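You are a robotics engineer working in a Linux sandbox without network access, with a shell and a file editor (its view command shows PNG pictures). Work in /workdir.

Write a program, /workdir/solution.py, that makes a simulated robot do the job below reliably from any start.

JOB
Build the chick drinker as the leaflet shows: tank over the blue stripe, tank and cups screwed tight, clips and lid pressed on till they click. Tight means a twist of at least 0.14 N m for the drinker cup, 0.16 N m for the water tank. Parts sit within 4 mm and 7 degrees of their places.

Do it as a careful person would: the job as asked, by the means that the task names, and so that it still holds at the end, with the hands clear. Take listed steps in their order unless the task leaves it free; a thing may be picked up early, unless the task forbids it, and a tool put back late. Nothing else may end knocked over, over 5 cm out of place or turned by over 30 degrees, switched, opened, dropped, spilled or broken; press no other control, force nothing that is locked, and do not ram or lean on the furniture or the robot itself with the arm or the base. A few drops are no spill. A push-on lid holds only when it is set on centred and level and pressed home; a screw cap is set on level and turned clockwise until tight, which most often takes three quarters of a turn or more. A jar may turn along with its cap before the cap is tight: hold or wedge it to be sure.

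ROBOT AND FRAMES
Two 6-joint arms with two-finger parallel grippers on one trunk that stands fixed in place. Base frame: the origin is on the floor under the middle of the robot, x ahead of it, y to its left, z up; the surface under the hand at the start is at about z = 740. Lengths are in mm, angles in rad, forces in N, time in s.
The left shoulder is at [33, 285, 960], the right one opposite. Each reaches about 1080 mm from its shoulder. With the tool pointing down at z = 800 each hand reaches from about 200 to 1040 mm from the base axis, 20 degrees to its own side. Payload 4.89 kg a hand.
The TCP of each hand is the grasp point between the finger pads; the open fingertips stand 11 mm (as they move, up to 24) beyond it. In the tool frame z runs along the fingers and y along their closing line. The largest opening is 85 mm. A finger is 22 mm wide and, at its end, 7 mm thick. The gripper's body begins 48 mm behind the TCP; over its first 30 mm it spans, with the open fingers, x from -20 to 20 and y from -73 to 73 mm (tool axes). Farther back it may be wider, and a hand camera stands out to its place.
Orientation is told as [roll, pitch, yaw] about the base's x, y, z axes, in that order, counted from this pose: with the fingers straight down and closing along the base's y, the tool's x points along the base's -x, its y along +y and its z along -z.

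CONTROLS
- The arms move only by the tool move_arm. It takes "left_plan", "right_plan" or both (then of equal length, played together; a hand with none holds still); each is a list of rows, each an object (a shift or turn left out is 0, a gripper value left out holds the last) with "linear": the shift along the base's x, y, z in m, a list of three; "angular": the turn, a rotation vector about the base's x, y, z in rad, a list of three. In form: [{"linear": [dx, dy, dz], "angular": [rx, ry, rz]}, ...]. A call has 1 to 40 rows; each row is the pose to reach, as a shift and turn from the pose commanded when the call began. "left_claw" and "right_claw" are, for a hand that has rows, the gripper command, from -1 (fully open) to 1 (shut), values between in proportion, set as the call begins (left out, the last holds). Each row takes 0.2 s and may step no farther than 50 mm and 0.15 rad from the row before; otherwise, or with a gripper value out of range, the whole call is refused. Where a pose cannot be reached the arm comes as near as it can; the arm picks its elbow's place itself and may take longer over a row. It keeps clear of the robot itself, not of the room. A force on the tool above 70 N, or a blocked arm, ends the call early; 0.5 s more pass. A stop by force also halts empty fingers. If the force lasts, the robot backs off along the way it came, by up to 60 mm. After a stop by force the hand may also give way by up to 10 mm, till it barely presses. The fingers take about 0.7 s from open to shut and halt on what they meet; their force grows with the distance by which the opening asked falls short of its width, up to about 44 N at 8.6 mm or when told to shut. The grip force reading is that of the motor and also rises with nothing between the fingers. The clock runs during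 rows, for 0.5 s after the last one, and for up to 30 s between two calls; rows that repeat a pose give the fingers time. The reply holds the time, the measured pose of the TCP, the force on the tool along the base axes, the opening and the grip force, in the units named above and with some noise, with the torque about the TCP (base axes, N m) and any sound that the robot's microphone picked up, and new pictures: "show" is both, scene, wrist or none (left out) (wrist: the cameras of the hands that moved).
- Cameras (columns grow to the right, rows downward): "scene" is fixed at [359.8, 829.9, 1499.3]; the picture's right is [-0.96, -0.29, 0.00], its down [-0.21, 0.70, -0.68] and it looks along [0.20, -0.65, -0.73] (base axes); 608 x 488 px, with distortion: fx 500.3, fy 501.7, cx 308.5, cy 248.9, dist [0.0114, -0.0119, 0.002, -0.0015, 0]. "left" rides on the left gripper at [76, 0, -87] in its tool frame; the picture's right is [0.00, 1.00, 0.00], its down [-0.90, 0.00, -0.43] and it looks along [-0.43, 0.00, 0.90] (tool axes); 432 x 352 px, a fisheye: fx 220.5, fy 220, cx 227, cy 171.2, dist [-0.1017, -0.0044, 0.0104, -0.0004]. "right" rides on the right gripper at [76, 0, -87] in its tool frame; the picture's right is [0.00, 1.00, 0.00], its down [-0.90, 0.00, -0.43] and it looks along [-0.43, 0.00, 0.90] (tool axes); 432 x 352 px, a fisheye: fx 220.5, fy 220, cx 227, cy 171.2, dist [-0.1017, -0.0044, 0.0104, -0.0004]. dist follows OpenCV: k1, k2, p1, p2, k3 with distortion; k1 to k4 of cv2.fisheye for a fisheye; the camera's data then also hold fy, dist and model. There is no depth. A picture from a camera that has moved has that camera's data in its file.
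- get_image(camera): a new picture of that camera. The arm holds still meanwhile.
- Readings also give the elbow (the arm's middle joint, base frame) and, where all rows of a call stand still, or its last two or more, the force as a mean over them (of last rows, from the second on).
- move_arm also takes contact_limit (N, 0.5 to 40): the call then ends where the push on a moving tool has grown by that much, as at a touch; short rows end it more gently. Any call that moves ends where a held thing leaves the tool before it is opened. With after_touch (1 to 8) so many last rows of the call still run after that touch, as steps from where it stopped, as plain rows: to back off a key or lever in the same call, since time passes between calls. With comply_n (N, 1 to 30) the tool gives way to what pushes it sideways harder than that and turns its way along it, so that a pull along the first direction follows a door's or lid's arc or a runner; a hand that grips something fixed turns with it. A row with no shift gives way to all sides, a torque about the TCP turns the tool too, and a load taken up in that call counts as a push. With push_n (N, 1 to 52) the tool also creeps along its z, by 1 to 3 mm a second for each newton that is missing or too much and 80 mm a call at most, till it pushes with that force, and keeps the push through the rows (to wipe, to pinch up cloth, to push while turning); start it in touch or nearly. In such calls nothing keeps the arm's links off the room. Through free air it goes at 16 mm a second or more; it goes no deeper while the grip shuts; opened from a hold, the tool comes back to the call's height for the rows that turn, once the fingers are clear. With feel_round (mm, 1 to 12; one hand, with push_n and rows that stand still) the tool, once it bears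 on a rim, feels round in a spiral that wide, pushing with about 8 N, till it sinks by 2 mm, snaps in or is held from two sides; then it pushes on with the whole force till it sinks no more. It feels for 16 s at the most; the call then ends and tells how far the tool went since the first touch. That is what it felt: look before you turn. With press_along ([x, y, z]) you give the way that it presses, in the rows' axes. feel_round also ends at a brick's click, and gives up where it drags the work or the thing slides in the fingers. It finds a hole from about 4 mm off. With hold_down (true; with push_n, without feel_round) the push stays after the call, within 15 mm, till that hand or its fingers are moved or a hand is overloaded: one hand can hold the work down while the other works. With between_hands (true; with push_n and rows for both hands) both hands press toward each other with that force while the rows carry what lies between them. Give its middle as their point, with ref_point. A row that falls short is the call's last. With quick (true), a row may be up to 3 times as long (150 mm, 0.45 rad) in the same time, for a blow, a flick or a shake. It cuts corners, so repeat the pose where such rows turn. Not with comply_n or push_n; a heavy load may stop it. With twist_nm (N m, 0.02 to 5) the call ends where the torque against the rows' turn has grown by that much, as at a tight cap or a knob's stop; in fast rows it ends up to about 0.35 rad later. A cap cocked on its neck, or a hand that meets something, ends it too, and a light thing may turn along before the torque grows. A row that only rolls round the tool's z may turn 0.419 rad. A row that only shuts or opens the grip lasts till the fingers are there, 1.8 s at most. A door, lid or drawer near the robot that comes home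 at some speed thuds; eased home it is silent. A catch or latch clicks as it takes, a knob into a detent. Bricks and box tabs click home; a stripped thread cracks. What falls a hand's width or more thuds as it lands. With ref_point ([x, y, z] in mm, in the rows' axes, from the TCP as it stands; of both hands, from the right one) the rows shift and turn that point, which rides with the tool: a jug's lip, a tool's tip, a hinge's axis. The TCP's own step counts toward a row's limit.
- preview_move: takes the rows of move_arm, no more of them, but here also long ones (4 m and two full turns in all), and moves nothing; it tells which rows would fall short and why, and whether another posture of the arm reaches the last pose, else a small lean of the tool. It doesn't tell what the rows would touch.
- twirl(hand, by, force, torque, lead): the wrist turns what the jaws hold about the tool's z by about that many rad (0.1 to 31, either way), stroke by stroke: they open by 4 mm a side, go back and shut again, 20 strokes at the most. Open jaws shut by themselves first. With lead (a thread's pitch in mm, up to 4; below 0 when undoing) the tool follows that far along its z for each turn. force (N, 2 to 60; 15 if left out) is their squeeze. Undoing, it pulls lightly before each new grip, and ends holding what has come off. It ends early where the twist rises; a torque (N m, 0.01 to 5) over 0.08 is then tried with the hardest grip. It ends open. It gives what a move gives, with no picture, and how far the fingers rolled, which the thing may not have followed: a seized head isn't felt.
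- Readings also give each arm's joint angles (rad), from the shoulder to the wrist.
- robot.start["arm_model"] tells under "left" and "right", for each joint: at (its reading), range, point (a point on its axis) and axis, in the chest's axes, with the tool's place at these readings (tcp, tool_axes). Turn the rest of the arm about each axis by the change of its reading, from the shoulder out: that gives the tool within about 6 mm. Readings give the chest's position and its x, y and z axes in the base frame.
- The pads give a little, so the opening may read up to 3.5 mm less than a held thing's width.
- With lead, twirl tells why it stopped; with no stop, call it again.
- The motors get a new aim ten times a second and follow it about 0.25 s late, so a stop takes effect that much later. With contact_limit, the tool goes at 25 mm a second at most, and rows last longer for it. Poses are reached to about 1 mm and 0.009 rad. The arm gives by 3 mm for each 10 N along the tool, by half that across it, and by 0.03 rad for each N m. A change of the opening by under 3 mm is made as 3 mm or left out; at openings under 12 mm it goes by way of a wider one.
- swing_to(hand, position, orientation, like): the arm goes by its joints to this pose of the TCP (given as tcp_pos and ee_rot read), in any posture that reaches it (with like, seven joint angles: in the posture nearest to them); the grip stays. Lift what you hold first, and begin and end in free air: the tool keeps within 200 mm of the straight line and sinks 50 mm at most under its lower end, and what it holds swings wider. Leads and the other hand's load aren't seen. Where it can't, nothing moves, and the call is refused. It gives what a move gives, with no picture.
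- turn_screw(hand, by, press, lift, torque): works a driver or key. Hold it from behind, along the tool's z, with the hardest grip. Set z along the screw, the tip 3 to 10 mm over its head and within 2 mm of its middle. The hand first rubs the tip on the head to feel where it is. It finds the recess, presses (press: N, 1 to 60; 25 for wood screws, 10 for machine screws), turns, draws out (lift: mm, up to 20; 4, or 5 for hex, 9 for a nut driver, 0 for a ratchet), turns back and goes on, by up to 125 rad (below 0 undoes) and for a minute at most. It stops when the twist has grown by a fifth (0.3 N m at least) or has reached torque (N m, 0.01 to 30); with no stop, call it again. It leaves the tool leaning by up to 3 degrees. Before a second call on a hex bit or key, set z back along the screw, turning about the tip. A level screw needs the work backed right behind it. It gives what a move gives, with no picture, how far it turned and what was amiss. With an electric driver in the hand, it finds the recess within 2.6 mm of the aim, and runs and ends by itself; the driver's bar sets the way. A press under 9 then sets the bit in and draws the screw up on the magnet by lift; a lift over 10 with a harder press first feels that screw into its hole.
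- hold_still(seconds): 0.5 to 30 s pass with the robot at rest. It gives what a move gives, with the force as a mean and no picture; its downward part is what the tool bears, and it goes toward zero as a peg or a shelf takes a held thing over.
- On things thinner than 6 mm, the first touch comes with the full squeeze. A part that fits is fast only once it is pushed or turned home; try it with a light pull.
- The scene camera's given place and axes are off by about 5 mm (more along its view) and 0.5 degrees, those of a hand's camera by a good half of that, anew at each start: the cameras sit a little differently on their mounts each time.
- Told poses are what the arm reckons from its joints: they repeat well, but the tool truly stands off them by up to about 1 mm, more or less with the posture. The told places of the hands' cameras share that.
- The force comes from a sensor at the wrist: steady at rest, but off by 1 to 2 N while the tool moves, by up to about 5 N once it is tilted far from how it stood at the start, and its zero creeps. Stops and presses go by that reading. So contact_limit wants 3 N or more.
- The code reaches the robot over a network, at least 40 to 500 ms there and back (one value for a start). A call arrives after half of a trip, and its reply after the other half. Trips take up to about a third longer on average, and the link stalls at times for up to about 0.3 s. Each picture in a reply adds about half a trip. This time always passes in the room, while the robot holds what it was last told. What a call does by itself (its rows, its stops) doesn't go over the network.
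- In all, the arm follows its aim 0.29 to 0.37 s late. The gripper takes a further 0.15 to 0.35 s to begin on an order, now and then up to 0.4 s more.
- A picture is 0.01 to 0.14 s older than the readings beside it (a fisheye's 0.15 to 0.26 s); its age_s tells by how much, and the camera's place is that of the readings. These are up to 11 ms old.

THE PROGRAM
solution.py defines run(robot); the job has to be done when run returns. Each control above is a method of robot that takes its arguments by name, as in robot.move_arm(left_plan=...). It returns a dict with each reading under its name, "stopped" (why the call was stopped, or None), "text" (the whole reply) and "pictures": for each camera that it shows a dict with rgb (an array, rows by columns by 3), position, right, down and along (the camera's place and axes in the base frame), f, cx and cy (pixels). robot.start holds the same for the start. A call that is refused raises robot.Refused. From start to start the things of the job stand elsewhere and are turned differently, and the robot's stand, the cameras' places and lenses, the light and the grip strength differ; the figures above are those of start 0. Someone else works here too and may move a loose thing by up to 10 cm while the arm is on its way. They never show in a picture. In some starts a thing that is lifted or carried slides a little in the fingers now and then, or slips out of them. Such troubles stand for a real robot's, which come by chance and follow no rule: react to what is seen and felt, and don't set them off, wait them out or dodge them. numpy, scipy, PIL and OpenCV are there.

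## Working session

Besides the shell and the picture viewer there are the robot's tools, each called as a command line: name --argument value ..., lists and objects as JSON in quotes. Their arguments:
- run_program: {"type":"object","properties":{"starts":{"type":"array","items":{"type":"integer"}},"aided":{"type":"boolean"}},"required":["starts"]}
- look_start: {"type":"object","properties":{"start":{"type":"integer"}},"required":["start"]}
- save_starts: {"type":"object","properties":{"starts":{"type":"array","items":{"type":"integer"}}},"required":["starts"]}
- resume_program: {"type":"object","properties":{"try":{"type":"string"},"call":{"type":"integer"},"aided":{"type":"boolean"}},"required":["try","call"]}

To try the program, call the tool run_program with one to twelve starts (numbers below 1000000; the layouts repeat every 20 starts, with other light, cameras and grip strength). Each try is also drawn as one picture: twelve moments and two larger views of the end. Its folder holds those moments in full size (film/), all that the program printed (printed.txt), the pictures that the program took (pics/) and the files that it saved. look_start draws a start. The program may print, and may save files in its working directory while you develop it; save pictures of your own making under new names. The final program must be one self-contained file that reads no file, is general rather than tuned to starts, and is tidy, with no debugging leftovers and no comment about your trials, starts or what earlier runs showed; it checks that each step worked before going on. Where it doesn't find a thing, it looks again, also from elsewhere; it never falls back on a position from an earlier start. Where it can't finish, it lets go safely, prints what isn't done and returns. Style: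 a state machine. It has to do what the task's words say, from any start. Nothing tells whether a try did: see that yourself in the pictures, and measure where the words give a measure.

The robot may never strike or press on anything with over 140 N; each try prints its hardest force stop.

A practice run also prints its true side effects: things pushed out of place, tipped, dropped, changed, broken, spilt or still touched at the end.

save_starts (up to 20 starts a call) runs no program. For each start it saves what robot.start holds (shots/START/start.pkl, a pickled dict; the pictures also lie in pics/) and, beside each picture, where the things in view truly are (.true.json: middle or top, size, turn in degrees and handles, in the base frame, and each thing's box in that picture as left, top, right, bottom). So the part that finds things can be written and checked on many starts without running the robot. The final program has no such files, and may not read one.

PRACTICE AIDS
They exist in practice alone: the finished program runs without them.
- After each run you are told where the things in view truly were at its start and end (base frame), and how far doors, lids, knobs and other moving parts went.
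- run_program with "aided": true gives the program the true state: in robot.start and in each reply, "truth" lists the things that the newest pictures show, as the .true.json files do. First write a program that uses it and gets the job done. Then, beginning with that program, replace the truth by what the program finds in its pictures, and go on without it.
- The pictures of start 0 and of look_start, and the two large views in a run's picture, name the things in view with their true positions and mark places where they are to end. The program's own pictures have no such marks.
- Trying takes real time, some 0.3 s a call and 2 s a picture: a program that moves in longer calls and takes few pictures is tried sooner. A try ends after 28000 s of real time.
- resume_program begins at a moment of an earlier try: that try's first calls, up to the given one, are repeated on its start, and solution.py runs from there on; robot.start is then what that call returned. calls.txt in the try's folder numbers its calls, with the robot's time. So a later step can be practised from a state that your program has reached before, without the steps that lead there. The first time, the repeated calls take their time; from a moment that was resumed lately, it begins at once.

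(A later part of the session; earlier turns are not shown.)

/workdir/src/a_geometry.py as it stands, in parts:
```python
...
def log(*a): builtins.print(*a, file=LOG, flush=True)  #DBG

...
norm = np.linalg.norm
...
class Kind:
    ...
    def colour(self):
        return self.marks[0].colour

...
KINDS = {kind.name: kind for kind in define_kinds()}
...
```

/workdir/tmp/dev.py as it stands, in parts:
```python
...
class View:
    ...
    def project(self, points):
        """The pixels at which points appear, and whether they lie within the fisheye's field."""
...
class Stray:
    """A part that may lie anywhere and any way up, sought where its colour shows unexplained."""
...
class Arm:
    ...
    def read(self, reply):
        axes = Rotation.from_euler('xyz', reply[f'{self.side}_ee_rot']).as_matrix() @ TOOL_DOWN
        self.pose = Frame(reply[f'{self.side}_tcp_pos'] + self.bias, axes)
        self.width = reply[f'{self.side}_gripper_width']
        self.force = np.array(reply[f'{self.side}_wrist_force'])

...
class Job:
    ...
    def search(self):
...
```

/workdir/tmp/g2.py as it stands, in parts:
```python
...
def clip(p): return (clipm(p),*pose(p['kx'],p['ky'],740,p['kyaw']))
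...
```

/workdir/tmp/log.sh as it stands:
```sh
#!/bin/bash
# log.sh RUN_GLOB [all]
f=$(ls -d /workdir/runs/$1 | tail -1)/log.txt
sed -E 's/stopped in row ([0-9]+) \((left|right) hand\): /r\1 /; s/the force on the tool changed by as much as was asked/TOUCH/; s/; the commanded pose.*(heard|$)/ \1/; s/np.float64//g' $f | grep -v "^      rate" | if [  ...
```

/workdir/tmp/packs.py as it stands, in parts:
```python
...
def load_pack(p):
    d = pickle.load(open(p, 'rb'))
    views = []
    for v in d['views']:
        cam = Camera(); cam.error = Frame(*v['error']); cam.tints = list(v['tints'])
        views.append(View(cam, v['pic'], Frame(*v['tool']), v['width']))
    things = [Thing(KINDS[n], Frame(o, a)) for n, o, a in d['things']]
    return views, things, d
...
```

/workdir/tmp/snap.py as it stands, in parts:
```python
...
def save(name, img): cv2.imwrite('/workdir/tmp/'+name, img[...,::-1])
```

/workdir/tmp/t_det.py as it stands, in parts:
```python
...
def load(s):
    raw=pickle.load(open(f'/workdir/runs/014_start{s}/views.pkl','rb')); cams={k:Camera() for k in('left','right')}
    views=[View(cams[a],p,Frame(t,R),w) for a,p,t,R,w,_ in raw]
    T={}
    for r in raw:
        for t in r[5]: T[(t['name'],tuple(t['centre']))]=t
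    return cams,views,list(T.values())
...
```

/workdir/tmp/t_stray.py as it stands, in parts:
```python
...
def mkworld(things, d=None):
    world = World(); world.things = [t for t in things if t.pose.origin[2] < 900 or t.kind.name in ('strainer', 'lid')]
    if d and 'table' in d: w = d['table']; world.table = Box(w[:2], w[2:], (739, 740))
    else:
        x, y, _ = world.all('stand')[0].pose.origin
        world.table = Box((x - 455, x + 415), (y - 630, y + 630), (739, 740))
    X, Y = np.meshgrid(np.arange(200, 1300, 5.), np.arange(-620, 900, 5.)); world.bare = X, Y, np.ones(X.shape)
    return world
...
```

```bash
cd /workdir; tmp/log.sh 033_start65 | grep -n -m1 "TROUBLE"; tmp/log.sh 033_start65 | sed -n '/TROUBLE the plug has left/,$p' | grep -v "^SEARCH\|^PLAN" | cut -c1-260 | head -70
```

```text
90:TROUBLE the plug has left the fingers
TROUBLE the plug has left the fingers
RECOVER plug
  dropped plug<549.7 378.2 856.8 y2.948 t0.008> last held [458.94 378.57 884.55]
      places 0.84 [462. 376. 753.] -0.10 [283.  74. 752.] -0.21 [274. 634. 748.]
  truths [('plug', [464.0, 377.0, 758.0], 127.0, 90)] suspects [('plug', array([461.99, 376.25, 753.47])), ('plug', array([283.18,  73.76, 751.59])), ('plug', array([274.33, 634.27, 748.  ]))]
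INSPECT plug
  truths [('plug', [464.0, 377.0, 758.0], 127.0, 90)] suspects [461.99 376.25 753.47]
      places 0.88 [457. 377. 758.]
  identified 0.80 plug<456.7 386.1 756.5 y-0.954 t1.479> [463.63 376.34 757.62]
INSPECT plug
  pick right plug<456.7 386.1 756.5 y-0.954 t1.479> Grip(width=24, tips=5, along=10, turn=0.0) <471.4 364.9 768.1 y2.187 t-0.564> score 3.7 spot <410.0 270.0 740.0 y-0.524 t0.000>
APPROACH plug
  truth plug<456.7 386.1 756.5 y-0.954 t1.479> off [-0.37 -0.66 -0.38] yaw 127.0 tilt 90
      places 0.98 [462. 378. 753.] 0.05 [281.  75. 751.] 0.02 [670. 231. 795.] -0.00 [275. 634. 748.]
  truths [('plug', [464.0, 377.0, 758.0], 127.0, 90)] suspects [('plug', array([461.77, 377.63, 753.29])), ('plug', array([281.26,  75.12, 751.33])), ('plug', array([670.35, 231.31, 795.43]))]
INSPECT plug
  truths [('plug', [464.0, 377.0, 758.0], 127.0, 90)] suspects [461.77 377.63 753.29]
      places 0.52 [457. 377. 756.]
  identified 0.48 plug<474.0 382.5 758.3 y-2.686 t1.432> [463.26 377.49 759.98]
INSPECT plug
  truths [('plug', [464.0, 377.0, 758.0], 127.0, 90)] suspects [281.26  75.12 751.33]
      places 
INSPECT plug
  truths [('plug', [464.0, 377.0, 758.0], 127.0, 90)] suspects [670.35 231.31 795.43]
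      places 
INSPECT plug
      places 0.94 [461. 378. 757.] 0.16 [280.  71. 751.] -0.17 [323. 817. 753.] -0.26 [274. 636. 752.]
  truths [('plug', [464.0, 377.0, 758.0], 127.0, 90)] suspects [('plug', array([460.68, 377.95, 757.09])), ('plug', array([280.23,  70.61, 751.03])), ('plug', array([322.6, 817.2, 752.8])), ('plug', array([274.03, 635.56, 752.44]))]
INSPECT plug
  truths [('plug', [464.0, 377.0, 758.0], 127.0, 90)] suspects [460.68 377.95 757.09]
      places 0.85 [456. 375. 757.]
  identified 0.48 plug<467.3 371.2 752.8 y0.193 t0.879> [458.66 374.54 760.43]
INSPECT plug
  truths [('plug', [464.0, 377.0, 758.0], 127.0, 90)] suspects [280.23  70.61 751.03]
      places 
INSPECT plug
  route 0.25 230 None
TROUBLE the left arm has no clear way
RECOVER plug
      places 0.97 [461. 377. 754.] 0.15 [289.  51. 749.] -0.01 [313. 590. 752.] -0.03 [681. 255. 892.]
  truths [('plug', [464.0, 377.0, 758.0], 127.0, 90)] suspects [('plug', array([460.76, 376.74, 753.93])), ('plug', array([289.31,  51.05, 749.45])), ('plug', array([312.73, 589.72, 751.89])), ('plug', array([680.71, 255.36, 891.93])), ('plug', array([679.32, 
INSPECT plug
  truths [('plug', [464.0, 377.0, 758.0], 127.0, 90)] suspects [460.76 376.74 753.93]
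      places 0.72 [457. 379. 755.]
  identified 0.65 plug<473.7 382.0 757.9 y-2.647 t1.495> [463.17 376.34 758.81]
INSPECT plug
  truths [('plug', [464.0, 377.0, 758.0], 127.0, 90)] suspects [289.31  51.05 749.45]
      places 
INSPECT plug
  route 0.25 230 None
TROUBLE the left arm has no clear way
RECOVER plug
      places 0.81 [462. 380. 755.] 0.45 [282.  63. 753.] -0.49 [326. 813. 758.] -0.50 [324. 822. 748.]
  truths [('plug', [464.0, 377.0, 758.0], 127.0, 90)] suspects [('plug', array([461.51, 379.67, 754.84])), ('plug', array([281.8 ,  62.82, 752.56])), ('plug', array([325.83, 813.33, 758.  ])), ('plug', array([324.17, 821.67, 748.  ]))]
INSPECT plug
  truths [('plug', [464.0, 377.0, 758.0], 127.0, 90)] suspects [461.51 379.67 754.84]
      places 0.79 [457. 379. 756.]
  identified 0.74 plug<473.1 383.3 759.7 y-2.532 t1.555> [463.26 376.4  759.85]
INSPECT plug
  pick right plug<473.1 383.3 759.7 y-2.532 t1.555> Grip(width=24, tips=5, along=10, turn=0.0) <451.5 368.2 769.0 y0.610 t-0.638> score 2.5 spot <410.0 270.0 740.0 y-0.524 t0.000>
APPROACH plug
  truth plug<473.1 383.3 759.7 y-2.532 t1.555> off [-0.74 -0.6   1.85] yaw 127.0 tilt 90
      places 0.98 [461. 377. 753.] 0.07 [280.  73. 751.] -0.02 [670. 227. 796.] -0.16 [275. 634. 748.]
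  truths [('plug', [464.0, 377.0, 758.0], 127.0, 90)] suspects [('plug', array([461.31, 376.95, 753.34])), ('plug', array([280.5 ,  73.44, 751.16])), ('plug', array([669.69, 226.99, 796.17]))]
INSPECT plug
  truths [('plug', [464.0, 377.0, 758.0], 127.0, 90)] suspects [461.31 376.95 753.34]
      places 0.79 [456. 377. 755.]
  identified 0.67 plug<456.2 386.2 758.8 y-0.952 t1.539> [463.2  376.42 759.18]
INSPECT plug
  truths [('plug', [464.0, 377.0, 758.0], 127.0, 90)] suspects [280.5   73.44 751.16]
```

```bash
cd /workdir; tmp/log.sh 033_start66 all | sed -n '/TROUBLE the clip has left/,$p' | cut -c1-260 | grep -v "picture"| head -70; ls runs/033_start66/*.pkl | tail -8
```

```text
TROUBLE the clip has left the fingers
RECOVER clip
  dropped clip<734.4 340.7 865.9 y0.920 t0.003> last held [770.38 296.89 892.  ]
    #80 169s l <734.0 340.7 960.6 y0.920 t-0.002> w0.0 F [0.4 0.9 0. ] T [-0.12  0.06  0.01]  
PLAN clip
SEARCH clip
    #81 170s l <734.2 341.2 1029.4 y0.920 t-0.003> w85.2 F [ 0.3  1.1 -0.5] T [-0.17  0.04 -0.01]  
    #82 174s l <800.9 292.3 1030.0 y2.648 t-0.005> w85.2 F [-0.3  0.6  0. ] T [-0.1  -0.04  0.02]  
    #84 177s l <727.1 269.8 1030.4 y1.084 t-0.002> w85.2 F [ 0.3  0.5 -0.2] T [-0.06  0.02  0.01]  
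    #86 182s l <749.2 373.7 1029.6 y-1.513 t-0.000> w85.2 F [0.7 0.5 0.4] T [-0.09  0.08  0.01]  
      places 0.77 [757. 312. 757.] 0.22 [735. 281. 867.] 0.02 [730. 268. 906.] -0.06 [732. 269. 898.]
  truths [('clip', [755.0, 314.0, 749.0], 38.0, 0)] suspects [('clip', array([756.61, 312.08, 756.95])), ('clip', array([735.07, 280.56, 867.35])), ('clip', array([729.63, 267.68, 905.78]))]
INSPECT clip
    #88 186s l <802.9 341.9 1029.7 y-2.559 t-0.002> w85.2 F [0.8 0.9 0.1] T [-0.14  0.1   0.  ]  
    #89 188s l <802.3 343.1 817.2 y-2.566 t-0.004> w85.2 F [0.4 1.  0.4] T [-0.15  0.05  0.02]  
    #91 190s l <801.9 342.6 897.3 y-2.566 t-0.004> w85.2 F [0.4 0.8 0.2] T [-0.1   0.05  0.  ]  
    #92 194s l <707.7 337.4 897.7 y-0.478 t-0.007> w85.2 F [ 0.5  0.3 -0.1] T [-0.04  0.05  0.03]  
    #94 198s l <758.3 256.9 897.6 y1.595 t-0.003> w85.2 F [0.1 0.6 0.7] T [-0.09  0.01  0.01]  
    #95 199s l <758.4 257.5 857.4 y1.594 t-0.004> w85.2 F [0.3 0.5 0.3] T [-0.06  0.03  0.03]  
  truths [('clip', [755.0, 314.0, 749.0], 38.0, 0)] suspects [756.61 312.08 756.95]
      places 0.90 [755. 314. 758.] 0.41 [758. 261. 832.] 0.36 [709. 336. 851.] 0.00 [762. 333. 778.]
  identified 1.24 clip<754.3 315.4 740.0 y0.671 t0.000> [754.32 315.44 749.5 ]
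INSPECT clip
PLAN clip
  pick left clip<566.1 547.6 740.0 y2.233 t0.000> Grip(width=45, tips=5, along=0.0, turn=0.0) <566.1 547.6 766.0 y2.233 t-0.000> score 38.6 spot None
APPROACH clip
    #97 208s l <757.7 257.7 887.7 y1.600 t-0.004> w59.2 F [0.  0.6 0.1] T [-0.1  -0.01  0.  ]  
    #98 210s l <566.3 547.8 887.1 y2.230 t-0.005> w59.2 F [0.3 0.  0.4] T [0.01 0.03 0.  ]  
    #99 212s l <566.6 547.6 833.8 y2.239 t-0.004> w59.2 F [0.5 0.  0.1] T [0.   0.08 0.02]  
  truth clip<566.2 547.4 740.0 y2.236 t0.000> off [-1.8   1.36  0.5 ] yaw 127.0 tilt 0
PLAN clip
  pick left clip<566.2 547.4 740.0 y2.236 t0.000> Grip(width=45, tips=5, along=0.0, turn=0.0) <566.2 547.4 766.0 y2.236 t-0.000> score 38.8 spot None
GRASP clip
    #101 214s l <566.1 547.4 808.5 y2.230 t-0.003> w59.2 F [-0.4  0.7  0.2] T [-0.1  -0.05  0.03]  
    #102 215s l <566.2 547.4 807.5 y2.240 t-0.005> w59.2 F [0.4 0.5 0.1] T [-0.07  0.04  0.03]  
    #103 217s l <566.0 547.3 766.1 y2.240 t-0.005> w59.2 F [-0.1  0.   0.2] T [-0.01 -0.03  0.03] {'contact_limit': 8} 
    #104 219s l <565.9 547.3 766.0 y2.240 t-0.005> w0.0 F [0.  0.5 0.4] T [-0.07 -0.02  0.03]  
    #105 221s l <565.9 547.3 766.0 y2.240 t-0.005> w58.9 F [0.3 0.2 0.1] T [-0.03  0.02  0.03]  
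TROUBLE the jaws did not shut on the clip
RECOVER clip
    #106 222s l <565.9 547.2 833.9 y2.240 t-0.005> w58.9 F [ 0.2  0.6 -0.1] T [-0.09  0.01  0.  ]  
PLAN clip
SEARCH clip
    #107 224s l <565.5 547.0 1029.8 y2.240 t-0.005> w85.2 F [ 0.6  0.1 -0.3] T [-0.01  0.08  0.  ]  
    #108 226s l <592.5 499.0 1030.5 y2.065 t-0.005> w85.2 F [-0.2  0.4 -0.3] T [-0.07 -0.03  0.01]  
    #110 230s l <511.7 548.1 1029.9 y-0.016 t-0.002> w85.2 F [0.7 0.4 0.1] T [-0.04  0.08  0.01]  
    #112 234s l <593.3 595.3 1030.1 y-2.091 t-0.007> w85.2 F [-0.2  0.4 -0.4] T [-0.06 -0.04  0.01]  
      places 0.86 [617. 490. 753.] -0.06 [624. 458. 953.] -0.19 [670. 372. 820.] -0.23 [674. 370. 788.]
  truths [('clip', [618.0, 490.0, 749.0], 115.0, 0)] suspects [('clip', array([616.83, 489.93, 753.25])), ('clip', array([623.7 , 458.19, 953.  ])), ('clip', array([669.7 , 371.86, 820.  ]))]
INSPECT clip
    #114 237s l <624.7 544.4 1029.6 y-1.718 t-0.004> w85.2 F [0.2 0.6 0.3] T [-0.09  0.04  0.01]  
    #115 239s l <624.7 544.2 813.5 y-1.712 t-0.003> w85.2 F [0.1 0.2 0.4] T [-0.03  0.    0.03]  
    #117 244s l <565.2 470.0 814.1 y0.363 t-0.005> w85.2 F [0.6 0.9 0. ] T [-0.13  0.08  0.01]  
    #119 245s l <565.1 470.5 883.8 y0.361 t-0.002> w85.2 F [0.1 0.7 0.5] T [-0.1   0.    0.01]  
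    #120 249s l <659.7 455.1 883.3 y2.452 t-0.000> w85.2 F [0.1 0.4 0.3] T [-0.06  0.01  0.03]  
    #121 251s l <659.0 454.7 853.8 y2.443 t-0.003> w85.2 F [0.  0.3 0.1] T [-0.04 -0.02  0.03]  
  truths [('clip', [618.0, 490.0, 749.0], 115.0, 0)] suspects [616.83 489.93 753.25]
      places 0.90 [616. 490. 758.] 0.56 [653. 457. 829.] 0.06 [667. 450. 848.] -0.07 [672. 445. 858.]
  identified 1.31 clip<617.5 491.4 740.0 y2.014 t0.000> [617.46 491.4  749.5 ]
INSPECT clip
PLAN clip
  pick left clip<617.5 491.4 740.0 y2.014 t0.000> Grip(width=45, tips=5, along=0.0, turn=0.0) <617.5 491.4 766.0 y2.014 t-0.000> score 35.6 spot None
APPROACH clip
    #123 258s l <617.2 491.4 853.9 y2.016 t-0.004> w59.2 F [-0.1  0.2 -0.2] T [-0.03 -0.03 -0.01]  
    #124 259s l <617.3 491.6 834.1 y2.016 t-0.004> w59.2 F [-0.4  0.2  0.1] T [-0.03 -0.06  0.03]  
  truth clip<616.6 491.2 740.0 y1.995 t0.000> off [-1.41  1.16  0.5 ] yaw 115.0 tilt 0
PLAN clip
  pick left clip<616.6 491.2 740.0 y1.995 t0.000> Grip(width=45, tips=5, along=0.0, turn=0.0) <616.6 491.2 766.0 y1.995 t-0.000> score 38.1 spot None
GRASP clip
    #126 261s l <616.9 490.5 808.1 y1.989 t-0.004> w59.2 F [ 0.  -0.2  0.5] T [ 0.03 -0.02  0.03]  
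runs/033_start66/s072_pick_clip.pkl
runs/033_start66/s100_pick_clip.pkl
runs/033_start66/s125_pick_clip.pkl
runs/033_start66/s133_seat_clip.pkl
runs/033_start66/s145_seat_clip.pkl
runs/033_start66/search087.pkl
runs/033_start66/search113.pkl
runs/033_start66/views.pkl
```

```bash
cd /workdir; tmp/log.sh 033_start66 all | tail -12 | cut -c1-200;  tmp/log.sh 033_start65 | tail -12 | cut -c1-200; ls runs/033_start65/*.pkl | sed -n '6,22p' | xargs -n1 basename | tr '\n' ' '; cat tmp/snap.py tmp/packs.py; sed -n 30,70p tmp/t_stray.py; ls runs/033_start65/pics | sed -n '130,160p' | tr '\n' ' '
```

```text
    #154 306s l <684.4 361.7 832.8 y1.576 t-0.002> w45.0 F [-3.6  0.1 13.8] T [0.   0.01 0.  ]  
    #155 307s l <684.5 361.7 832.7 y1.576 t-0.002> w45.0 F [-4.3  0.1 15.9] T [-0.01  0.02  0.  ]  
    #156 308s l <684.2 362.1 831.6 y1.576 t-0.002> w45.0 F [-5.8  0.8 19.2] T [0.02 0.09 0.01]   heard: snap
    #157 310s l <684.2 362.1 831.6 y1.576 t-0.002> w45.0 F [-0.3  0.4  3.1] T [ 0.01 -0.05  0.01]  
RELEASE clip
    #158 311s l <684.2 362.0 830.6 y1.576 t-0.002> w58.9 F [0.2 0.9 0.6] T [-0.13  0.02  0.03]  
    #159 313s l <684.1 362.1 898.3 y1.576 t-0.002> w58.9 F [-0.2 -0.3 -0.5] T [ 0.04 -0.05  0.  ]  
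PLAN clip
FINISH clip
    #160 316s r <400.2 -399.7 1059.9 y-0.005 t-0.004> w85.2 F [0.5 0.2 0. ] T [0.   0.04 0.01]  
    #161 318s l <684.3 362.0 1060.3 y1.576 t-0.000> w85.2 F [0.  0.7 0.5] T [-0.1   0.    0.01]  
    #162 322s l <400.0 400.0 1059.8 y-0.000 t-0.005> w85.2 F [ 0.  -0.1  0.5] T [ 0.04 -0.01  0.  ]  
  truths [('plug', [464.0, 377.0, 758.0], 127.0, 90)] suspects [458.25 378.08 755.33]
      places 0.76 [457. 382. 758.]
  identified 0.51 plug<456.8 373.1 747.1 y-1.775 t0.718> [461.66 379.34 756.18]
INSPECT plug
  truths [('plug', [464.0, 377.0, 758.0], 127.0, 90)] suspects [282.3   62.23 752.59]
      places 
INSPECT plug
  route 0.25 230 None
TROUBLE the left arm has no clear way
RECOVER plug
PLAN plug
FINISH plug
inspect1097.pkl inspect1109.pkl inspect1143.pkl inspect1150.pkl inspect1184.pkl inspect1191.pkl inspect1198.pkl inspect1205.pkl inspect1212.pkl inspect1245.pkl inspect1251.pkl inspect192.pkl inspect213.pkl inspect219.pkl inspect228.pkl inspect261.pkl inspect268.pkl import sys, pickle, os
os.chdir('/workdir/tmp'); sys.path.insert(0,'/workdir/tmp')
from dev import *
def load(path):
    d = pickle.load(open(path,'rb'))
    cam = Camera(); cam.error = Frame(*d['error']); cam.tints = list(d['tints'])
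    view = View(cam, d['pic'], Frame(*d['tool']), d['width'])
    things = [Thing(KINDS[n], Frame(o,a)) for n,o,a,h in d['things']]
    held = None
    for t,(n,o,a,h) in zip(things,d['things']):
        if h>=0: t.attach(things[h])
        if h==-2: held = t
    return view, things, held, d
def draw(view, roots, things, scale=3, crop=None, pts=None):
    img = cv2.resize(view.lens['rgb'], None, fx=scale, fy=scale, interpolation=cv2.INTER_CUBIC)
    for r in roots:
        o = Outline(view, r, things)
        if len(o):
            for p,h in zip(o.pixels, o.hits()):
                cv2.circle(img, tuple(np.round(((p+0.5)*scale-0.5)*16).astype(int)), 20, (0,255,0) if h else (255,0,0), -1, cv2.LINE_AA, 4)
    if pts is not None:
        for p in view.project(pts)[0]:
            cv2.circle(img, tuple(np.round(((p+0.5)*scale-0.5)*16).astype(int)), 20, (255,0,255), -1, cv2.LINE_AA, 4)
    if crop: img = img[crop[1]*scale:crop[3]*scale, crop[0]*scale:crop[2]*scale]
    return img
def save(name, img): cv2.imwrite('/workdir/tmp/'+name, img[...,::-1])
from snap import *
import glob
def load_pack(p):
    d = pickle.load(open(p, 'rb'))
    views = []
    for v in d['views']:
        cam = Camera(); cam.error = Frame(*v['error']); cam.tints = list(v['tints'])
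        views.append(View(cam, v['pic'], Frame(*v['tool']), v['width']))
    things = [Thing(KINDS[n], Frame(o, a)) for n, o, a in d['things']]
    return views, things, d
if __name__ == '__main__':
    rows = []
    for name in sys.argv[1:]:
        views, things, d = load_pack(glob.glob('/workdir/runs/' + name)[0])
        st = Stray(KINDS[d['names'][0]], views, things)
        print(len(views), d['truth'] and [(g['centre'], g['tilt']) for g in d['truth']])
        pts = np.array([g['centre'] for g in d['truth']], float).reshape(-1, 3)
        if len(views) > 3:
            idx = np.argsort([norm(v.pose.origin - pts[0]) for v in views])[:3]
        else: idx = range(len(views))
        a = [draw(views[i], [], things, 1, pts=pts + (0, 0, 30)) for i in idx]
        b = [np.dstack([(127 + 127 * st.images[i]).astype(np.uint8)] * 3) for i in idx]
        rows += [np.hstack(a), np.hstack(b)]
    save('c.png', np.vstack(rows))
    if not part.stands:
        planner = mkplanner(world)
        seat = next(s for s in leaflet_steps(world.all('stand')[0]) if s.part == kind.name)
        pk = planner.relay(part, planner.deliveries(part, seat))
        print('->', pk and (pk.arm.side, pk.grip.width, 'score %.0f' % pk.score, 'lean %.2f' % pk.tool.lean, 'tilt %.2f' % pk.spot.tilt, 'lean %.2f' % (pk.spot * pk.hold.inverse()).lean), end='')
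    print()
    row = []
    for v in (views * 3)[:3]:
        v.lens['rgb'] = (255*(v.lens['rgb']/255)**0.7).astype(np.uint8)
        c0 = v.project(c)[0].astype(int); x0 = int(np.clip(c0[0]-35, 0, 432-70)); y0 = int(np.clip(c0[1]-35, 0, 352-70))
        row.append(draw(v, [part], world.things, 2, (x0, y0, x0+70, y0+70)))
    rows.append(np.hstack(row))
if __name__ == '__main__':
  for pat in sys.argv[1:]:
    for p in sorted(glob.glob('/workdir/runs/' + pat)):
        name = p[14:-4].replace('start', '')
        if '/drop' in p:
            wide, close, things, kind, g, lead = load_drop(p)
            wide_test(name, wide, mkworld(things), kind, g, lead)
            close_test(name, close, mkworld(things), kind, g, np.array(g['centre']) + (10, -10, 0))
        else:
            views, things, d = load_pack(p)
            if '/search' in p:
                for g in d['truth']: wide_test(name, views, mkworld(things, d), KINDS[g['name'].split()[-1]], g, d['lead'])
            elif views:
                g = [g for g in d['truth'] if norm((g['centre'] - d['place'])[:2]) < 60]
                close_test(name, views, mkworld(things, d), KINDS[d['names'][0]], g[0] if g else None, d['place'])
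  if rows:
    while len(rows) % 4: rows.append(0*rows[0])
    save('c.png', np.vstack([np.hstack(rows[i:i+4]) for i in range(0, len(rows), 4)]))
1101_left.png 1103_left.json 1103_left.png 1105_left.json 1105_left.png 1111_right.json 1111_right.png 1113_right.json 1113_right.png 1115_right.json 1115_right.png 1117_right.json 1117_right.png 1119_right.json 1119_right.png 1124_left.json 1124_left.png 1126_left.json 1126_left.png 1128_left.json 1128_left.png 1130_left.json 1130_left.png 1132_left.json 1132_left.png 1136_left.json 1136_left.png 1138_left.json 1138_left.png 113_left.json 113_left.png 
```

```bash
cd /workdir/tmp; ls ../runs/033_start65/s*pick_plug.pkl; cat > t65.py <<'EOF'
from t_stray import *
rows=[]
for n in (192, 213, 261):
    views, things, d = load_pack('/workdir/runs/033_start65/inspect%d.pkl' % n)
    c = np.array([464,377,758.])
    world = mkworld(things, d)
    st = Stray(KINDS['plug'], views, world)
    row=[];row2=[]
    for v,im in zip(views, st.images):
        c0 = v.project(c)[0].astype(int); x0 = int(np.clip(c0[0]-50, 0, 432-100)); y0 = int(np.clip(c0[1]-50, 0, 352-100))
        row.append(cv2.resize(v.lens['rgb'][y0:y0+100,x0:x0+100], None, fx=2, fy=2, interpolation=cv2.INTER_CUBIC))
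        row2.append(cv2.resize(np.dstack([(127+127*im).astype(np.uint8)]*3)[y0:y0+100,x0:x0+100], None, fx=2, fy=2))
    rows.append(np.hstack(row+row2))
row=[];row2=[]
for p in sorted(glob.glob('/workdir/runs/033_start65/s*pick_plug.pkl'))[2:5]:
    v, things, held, d = load(p)
    c0 = v.project(c)[0].astype(int); x0 = int(np.clip(c0[0]-50, 0, 432-100)); y0 = int(np.clip(c0[1]-50, 0, 352-100))
    row.append(cv2.resize(v.lens['rgb'][y0:y0+100,x0:x0+100], None, fx=2, fy=2, interpolation=cv2.INTER_CUBIC))
    row2.append(cv2.resize(np.dstack([(255*v.colour('grey')).astype(np.uint8)]*3)[y0:y0+100,x0:x0+100], None, fx=2, fy=2))
while len(row)<3: row.append(0*row[0]); row2.append(0*row[0])
rows.append(np.hstack(row+row2))
save('c.png', np.vstack(rows))
EOF
python t65.py
```

```text
../runs/033_start65/s1014_pick_plug.pkl
../runs/033_start65/s1075_pick_plug.pkl
../runs/033_start65/s146_pick_plug.pkl
../runs/033_start65/s170_pick_plug.pkl
../runs/033_start65/s197_pick_plug.pkl
../runs/033_start65/s348_pick_plug.pkl
../runs/033_start65/s417_pick_plug.pkl
../runs/033_start65/s487_pick_plug.pkl
../runs/033_start65/s604_pick_plug.pkl
../runs/033_start65/s783_pick_plug.pkl
../runs/033_start65/s802_pick_plug.pkl
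../runs/033_start65/s823_pick_plug.pkl
../runs/033_start65/s844_pick_plug.pkl
```

View /workdir/tmp/c.png

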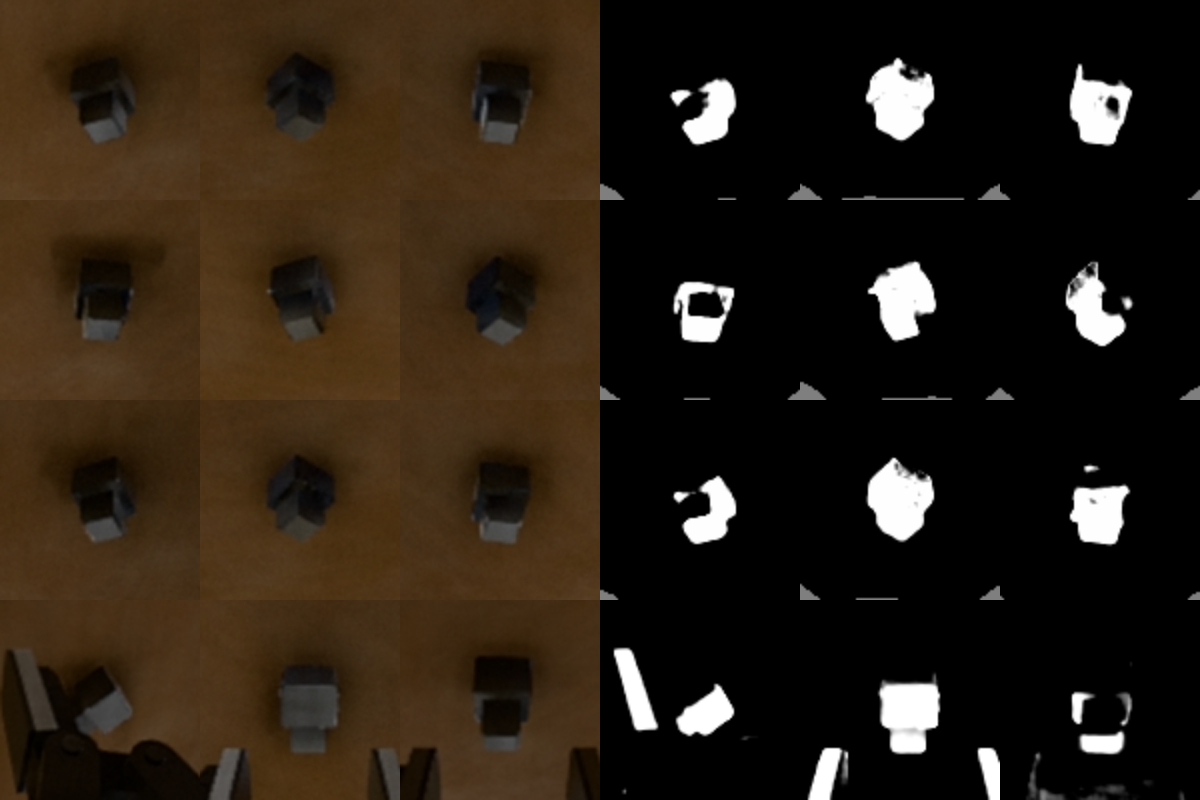

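```bash
cd /workdir; cat tmp/exp_inject.py; cat > tmp/dropstat.py <<'EOF'
import glob,re,sys
import numpy as np
for f in sorted(glob.glob('/workdir/runs/*/log.txt')):
    L=open(f).read().replace('np.float64','').split('\n'); pick=None; stand=None
    for i,l in enumerate(L):
        m=re.match(r'  pick \w+ (\w+)<([-\d.]+) ([-\d.]+)',l)
        if m: pick=np.array([float(m[2]),float(m[3])])
        m=re.search(r'stand<([-\d.]+) ([-\d.]+)',l)
        if m: stand=np.array([float(m[1]),float(m[2])])
        m=re.match(r'  dropped (\w+)<([-\d.]+) ([-\d.]+) ([-\d.]+)',l)
        if m:
            inj=any('INJECT' in x for x in L[max(0,i-8):i])
            t=next((x for x in L[i:i+40] if x.startswith('  truths')),'')
            g=re.search(r"\('%s', \[([-\d.]+), ([-\d.]+), ([-\d.]+)\], ([-\d.]+), (\d+)"%m[1],t)
            if g and pick is not None and stand is not None:
                p=np.array([float(g[1]),float(g[2])]); q=np.abs(p-stand)-(50,150); d=np.hypot(*np.maximum(q,0))+min(q.max(),0)
                print(f[14:-8],'INJ' if inj else '   ',m[1].ljust(8),'from pick %4.0f'%np.linalg.norm(p-pick),'to stand %4.0f'%d,'z',g[3],'tilt',g[5], 'at', p)
            else: print(f[14:-8],'INJ' if inj else '   ',m[1].ljust(8),'?')
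EOF
python tmp/dropstat.py
```

```text
class Inject(Job):
    MOST_TROUBLES = 60
    PARTS = ('clip', 'plug', 'cup', 'float', 'strainer', 'lid')

    def align(self):
        import random
        arm, seat = self.arm, self.seat
        self.done = getattr(self, 'done', [])
        if seat.part in self.PARTS and seat not in self.done:
            self.done.append(seat)
            rnd = random.Random(int(arm.pose.origin[0] * 10))
            for _ in range(200):
                a = rnd.uniform(0, FULL); d = np.array([np.cos(a), np.sin(a), 0])
                goal = Frame(arm.pose.origin + UP * rnd.uniform(0, 50) + d * rnd.uniform(0, 60), turned(np.cross(d, UP) * rnd.choice([-1, 1]) * rnd.uniform(0.7, 1.1)) @ arm.pose.axes)
                if self.planner.clearance(arm, arm.sweep(arm.pose, goal, 20), 85, load=(arm.load.kind, arm.load.offset)) > 15:
                    log('INJECT', seat.part, goal)
                    arm.move(goal)
                    arm.set_jaws(arm.width + 14)
                    arm.play(arm.pose, [arm.pose] * 3)
                    arm.set_jaws(0)
                    arm.check_load()
                    break
        return super().align()


def run(robot):
    Inject(robot).run()
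017_start0     cup      ?
017_start0     tank     ?
017_start3     clip     from pick   42 to stand  222 z 747.0 tilt 90 at [710. 601.]
018_start1     plug     ?
018_start1     plug     ?
019_start4     clip     ?
019_start7     pipe     ?
020_start4 INJ clip     from pick   41 to stand  127 z 749.0 tilt 180 at [657. 139.]
020_start7 INJ clip     from pick   49 to stand  118 z 749.0 tilt 180 at [739. 338.]
021_start4     clip     from pick   21 to stand   79 z 749.0 tilt 180 at [800. 459.]
021_start4 INJ clip     from pick  125 to stand   35 z 747.0 tilt 90 at [750. 360.]
021_start4 INJ clip     from pick  134 to stand  169 z 749.0 tilt 180 at [616. 275.]
021_start4 INJ plug     from pick  153 to stand  120 z 752.0 tilt 90 at [1004.  361.]
021_start4 INJ plug     from pick  114 to stand   75 z 752.0 tilt 90 at [728. 428.]
021_start4 INJ cup      from pick   52 to stand   52 z 759.0 tilt 0 at [760.  42.]
021_start4 INJ cup      from pick   90 to stand  243 z 759.0 tilt 180 at [584. -40.]
021_start4 INJ cup      from pick    6 to stand  219 z 762.0 tilt 54 at [652. -85.]
021_start4 INJ float    from pick  112 to stand   95 z 751.0 tilt 103 at [766.  -8.]
021_start4 INJ float    from pick  134 to stand  323 z 751.0 tilt 103 at [481. -13.]
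021_start4 INJ float    from pick  102 to stand  341 z 751.0 tilt 103 at [448. 100.]
021_start4     tank     from pick    1 to stand  158 z 810.0 tilt 0 at [680. -30.]
021_start4     tank     from pick    2 to stand  159 z 810.0 tilt 0 at [678. -30.]
021_start4     tank     from pick    0 to stand  160 z 810.0 tilt 0 at [678. -31.]
021_start4 INJ strainer from pick   67 to stand  114 z 766.0 tilt 79 at [1002.  128.]
021_start7     pipe     from pick    2 to stand   80 z 755.0 tilt 0 at [705.  64.]
022_start46     pipe     from pick    5 to stand  197 z 755.0 tilt 0 at [437. 389.]
022_start46     float    from pick   28 to stand  265 z 751.0 tilt 103 at [ 513. -106.]
022_start46     lid      from pick  163 to stand  -27 z 981.0 tilt 0 at [685. 402.]
022_start48     float    from pick  113 to stand   48 z 761.0 tilt 0 at [ 715. -115.]
022_start49     clip     from pick   71 to stand   27 z 749.0 tilt 0 at [829. 258.]
022_start49     cup      from pick   18 to stand   64 z 759.0 tilt 0 at [951. 110.]
032_start51     cup      from pick    3 to stand  252 z 759.0 tilt 0 at [ 818. -220.]
032_start51     float    from pick    1 to stand  234 z 761.0 tilt 0 at [463. -45.]
032_start54     lid      from pick    2 to stand  235 z 754.0 tilt 0 at [574. 484.]
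033_start60     cup      from pick    0 to stand  203 z 759.0 tilt 0 at [ 710. -173.]
033_start62     pipe     from pick   52 to stand  209 z 755.0 tilt 0 at [426.  41.]
033_start63     cup      from pick  185 to stand  245 z 759.0 tilt 0 at [ 588. -145.]
033_start63     strainer from pick   51 to stand   60 z 760.0 tilt 0 at [626. 100.]
033_start65     plug     from pick    8 to stand  169 z 758.0 tilt 90 at [464. 377.]
033_start66     clip     from pick   22 to stand   21 z 749.0 tilt 0 at [755. 314.]
```

```bash
cd /workdir/tmp; cat > t65b.py <<'EOF'
from t_stray import *
import matplotlib; matplotlib.use('Agg'); import matplotlib.pyplot as plt
fig, ax = plt.subplots(3, 6, figsize=(13, 6.5))
views, things, d = load_pack('/workdir/runs/033_start65/inspect213.pkl')
c = np.array([464,377,758.])
for r, v in enumerate(views):
    c0 = v.project(c)[0].astype(int); x0 = int(np.clip(c0[0]-40, 0, 432-80)); y0 = int(np.clip(c0[1]-40, 0, 352-80))
    crop = np.s_[y0:y0+80, x0:x0+80]
    red, blue, light = cv2.split(v.tint - np.median(v.camera.tints, 0))
    warmth = 1 + 1.26 * red - 1.7 * blue; hue = 0.8 * red + 0.6 * blue
    ax[r,0].imshow(v.lens['rgb'][crop])
    for k,(im,lo,hi,n) in enumerate(((light,-1.2,0.4,'light'),(warmth,-0.5,1.7,'warmth'),(hue,-0.4,0.4,'hue'),(v.colour('dark'),0,1,'dark'),(v.colour('table'),0,1,'table'))):
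        h=ax[r,k+1].imshow(im[crop], vmin=lo, vmax=hi, cmap='nipy_spectral' if k<3 else 'gray'); ax[r,k+1].set_title(n)
        if k<3: plt.colorbar(h, ax=ax[r,k+1], fraction=0.046)
for a in ax.flat: a.axis('off')
plt.tight_layout(); plt.savefig('c.png', dpi=90)
EOF
python t65b.py 2>&1 | tail -3
```

```text
    import matplotlib; matplotlib.use('Agg'); import matplotlib.pyplot as plt
    ^^^^^^^^^^^^^^^^^
ModuleNotFoundError: No module named 'matplotlib'
```

```bash
cd /workdir/tmp; cat > t65b.py <<'EOF'
from t_stray import *
views, things, d = load_pack('/workdir/runs/033_start65/inspect213.pkl')
c = np.array([464,377,758.])
rows=[]
for r, v in enumerate(views):
    c0 = v.project(c)[0].astype(int); x0 = int(np.clip(c0[0]-40, 0, 432-80)); y0 = int(np.clip(c0[1]-40, 0, 352-80))
    crop = np.s_[y0:y0+80, x0:x0+80]
    red, blue, light = cv2.split(v.tint - np.median(v.camera.tints, 0))
    warmth = 1 + 1.26 * red - 1.7 * blue; hue = 0.8 * red + 0.6 * blue
    row=[v.lens['rgb'][crop]]
    for k,(im,lo,hi,n) in enumerate(((light,-1.2,0.4,'light'),(warmth,-0.5,1.7,'warmth'),(hue,-0.4,0.4,'hue'),(v.colour('dark'),0,1,'dark'),(v.colour('table'),0,1,'table'))):
        g=(255*np.clip((im[crop]-lo)/(hi-lo),0,1)).astype(np.uint8)
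        row.append(cv2.applyColorMap(g, cv2.COLORMAP_JET)[...,::-1] if k<3 else np.dstack([g]*3))
    rows.append(cv2.resize(np.hstack(row),None,fx=2.5,fy=2.5,interpolation=cv2.INTER_NEAREST))
    if r==0:
        col=c0[0]
        for y in range(c0[1]-34,c0[1]+28,3): print(y, v.lens['rgb'][y,col], 'light %.2f warmth %.2f hue %.2f'%(light[y,col],warmth[y,col],hue[y,col]))
save('c.png', np.vstack(rows))
EOF
python t65b.py 2>&1 | tail -23
```

```text
199 [66 45 19] light -0.30 warmth 1.42 hue -0.08
202 [56 36 12] light -0.51 warmth 1.82 hue -0.18
205 [42 24  4] light -0.83 warmth 2.38 hue -0.28
208 [36 20  4] light -1.04 warmth 2.34 hue -0.21
211 [31 16  4] light -1.22 warmth 2.11 hue -0.11
214 [16  8  0] light -1.70 warmth 2.02 hue -0.10
217 [16  9  2] light -1.62 warmth 1.58 hue -0.06
220 [16  9  2] light -1.57 warmth 1.61 hue -0.09
223 [18 13  5] light -1.35 warmth 0.99 hue -0.06
226 [20 18 16] light -1.15 warmth 0.04 hue 0.08
229 [10  6  3] light -1.78 warmth 0.75 hue 0.03
232 [14 10  3] light -1.56 warmth 1.23 hue -0.12
235 [15 10  2] light -1.52 warmth 1.55 hue -0.19
238 [22 16  4] light -1.18 warmth 1.45 hue -0.24
241 [26 21 13] light -0.84 warmth 0.44 hue -0.02
244 [78 78 77] light 0.18 warmth -0.29 hue 0.06
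247 [72 73 73] light 0.17 warmth -0.34 hue 0.06
250 [73 73 72] light 0.14 warmth -0.30 hue 0.07
253 [70 55 40] light -0.09 warmth 0.42 hue 0.08
256 [75 50 26] light -0.16 warmth 1.14 hue 0.00
259 [79 56 31] light -0.08 warmth 0.99 hue 0.01
```

View /workdir/tmp/c.png

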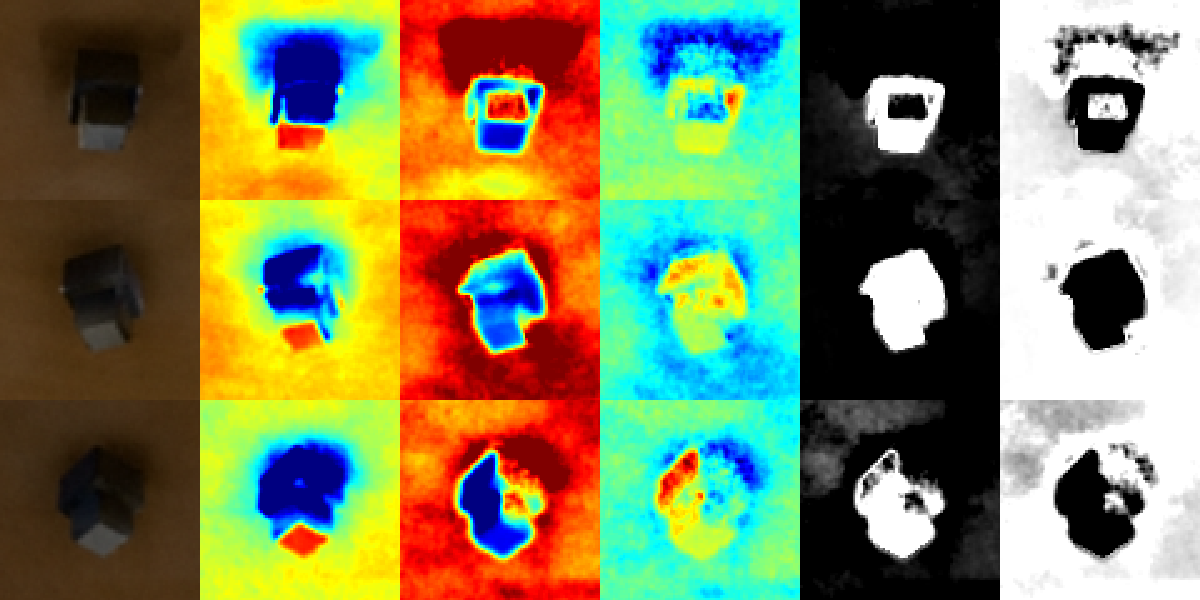

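```bash
cd /workdir; tmp/log.sh 033_start67 all | grep -B9 -A6 "fell short" | cut -c1-420; python -c "
from PIL import Image
im=Image.open('runs/033_start63/film.png'); im.crop((0,600,1280,1000)).save('tmp/c.png')"
```

```text
    #309 748s r <833.6 39.7 870.5 y2.363 t-0.004> w49.2 F [ 0.3 -0.6  0.8] T [0.1  0.06 0.02]  
    #310 749s r <832.8 40.8 870.5 y2.363 t-0.009> w49.2 F [ 0.4 -0.2  0.8] T [0.05 0.06 0.01]  
    #311 751s r <833.3 40.7 863.1 y2.363 t-0.007> w49.2 F [ 0.8 -0.3  1.3] T [0.03 0.1  0.01] {'contact_limit': 4} r5 TOUCH 
  short -0.0 aside [-0.28 -0.31 -4.35]
SCREW cup
    #312 829s r <833.4 41.4 860.8 y-0.115 t-0.018> w73.3 F [ 0.6 -0.4  1.4] T [0.05 0.1  0.01] {'by': 22.43067690106012, 'force': 20, 'torque': 0.28, 'lead': (1.5)} the twist at the wrist rose to the torque asked for fingers rolled: 18.954 strokes: 8 stopped: the twist at the wrist rose to the torque asked for
  rolled 18.954 True
RELEASE cup
    #313 830s r <832.7 41.7 908.3 y-0.115 t-0.016> w73.3 F [ 0.  -0.2  0.9] T [0.05 0.01 0.02]   right hand out of reach, approached as far as the arm can: row 3 (row 3: joint 3 at its end (1 is at the shoulder); short by 20.0 mm and 0.0 rad)
TROUBLE the right arm fell short
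RECOVER cup
    #314 832s r <804.7 24.4 976.3 y-0.115 t-0.018> w73.3 F [0.6 0.2 0.5] T [-0.04  0.09  0.  ]  
PLAN cup
TEND plug
    #315 835s r <834.1 -172.1 976.4 y-1.567 t-0.001> w0.0 F [0.2 0.4 1. ] T [-0.05  0.05  0.03]  
    #316 837s r <834.2 -171.9 886.2 y-1.565 t-0.000> w0.0 F [ 0.5 -0.1  1.1] T [0.04 0.08 0.03]  
```

View /workdir/tmp/c.png

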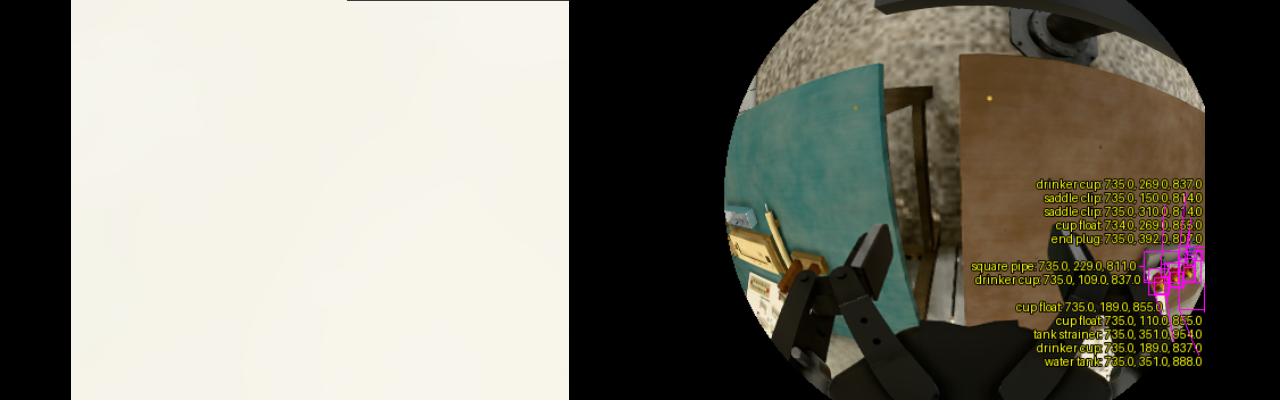

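```bash
cd /workdir; python -c "
from PIL import Image
im=Image.open('runs/033_start63/film.png'); im.crop((0,0,1280,600)).save('tmp/c.png')
import json,glob,pickle
for s in range(20):
    try:
        d=pickle.load(open('shots/%d/start.pkl'%s,'rb')); print(s, d['pictures']['scene']['position'], end='; ')
    except Exception as e: pass
"; tmp/log.sh 033_start63 all | tail -5 | cut -c1-200; ls runs/033_start63/pics | head -5; cat runs/033_start63/pics/000_scene.json | head -c 400
```

```text
0 [ 359.8  829.9 1499.3]; 1 [ 120.9 -346.2 1595.1]; 2 [ 347.2  776.3 1641.3]; 3 [ 113.8 1182.2 1613.7]; 4 [ 479.1 -531.7 1675.6]; 5 [ 106.   719.2 1507.1]; 6 [ 380.7  889.5 1425.7]; 7 [ 293.7 -441.  1637. ]; 8 [ 458.6 -280.6 1749.7]; 9 [ 445.4 -134.4 1936.9]; 10 [ 226.4 -282.9 1682.4]; 11 [ 376.4 -104.2 1873.2]; 12 [ 589.3  269.4 1853.9]; 13 [ 584.9 -454.9 1610.2]; 14 [ 302.9 -284.9 1714.6]; 15 [ 569.3 -550.2 1712.1]; 16 [ 291.5 -164.4 1841.9]; 17 [ 148.8  834.9 1413.3]; 18 [ 551.8  806.2 1528.2]; 19 [ 403.7  912.4 1566.7]; PLAN plug
FINISH None
    #649 1690s r <400.0 -400.0 1059.5 y-0.002 t-0.004> w85.1 F [0.2 0.3 0.4] T [-0.06  0.03  0.02]  
    #650 1691s l <734.4 448.5 1059.7 y-1.562 t-0.251> w85.1 F [-0.7  0.1 -0.9] T [-0.02 -0.11  0.03]  
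    #651 1695s l <400.2 399.6 1059.4 y-0.005 t-0.006> w85.1 F [-0.2  0.5 -1.3] T [-0.05 -0.03  0.01]  
000_left.json
000_left.png
000_right.json
000_right.png
000_scene.json
{"position": [110.4, -860.4, 2193.6], "right": [0.8679, -0.4967, 0.0], "down": [-0.3847, -0.6722, -0.6326], "along": [0.3143, 0.5491, -0.7745], "f": 656.4, "cx": 308.5, "cy": 248.9, "fy": 658.2, "dist": [0.0114, -0.0119, 0.002, -0.0015, 0], "model": "radial", "age_s": 0.049}
```

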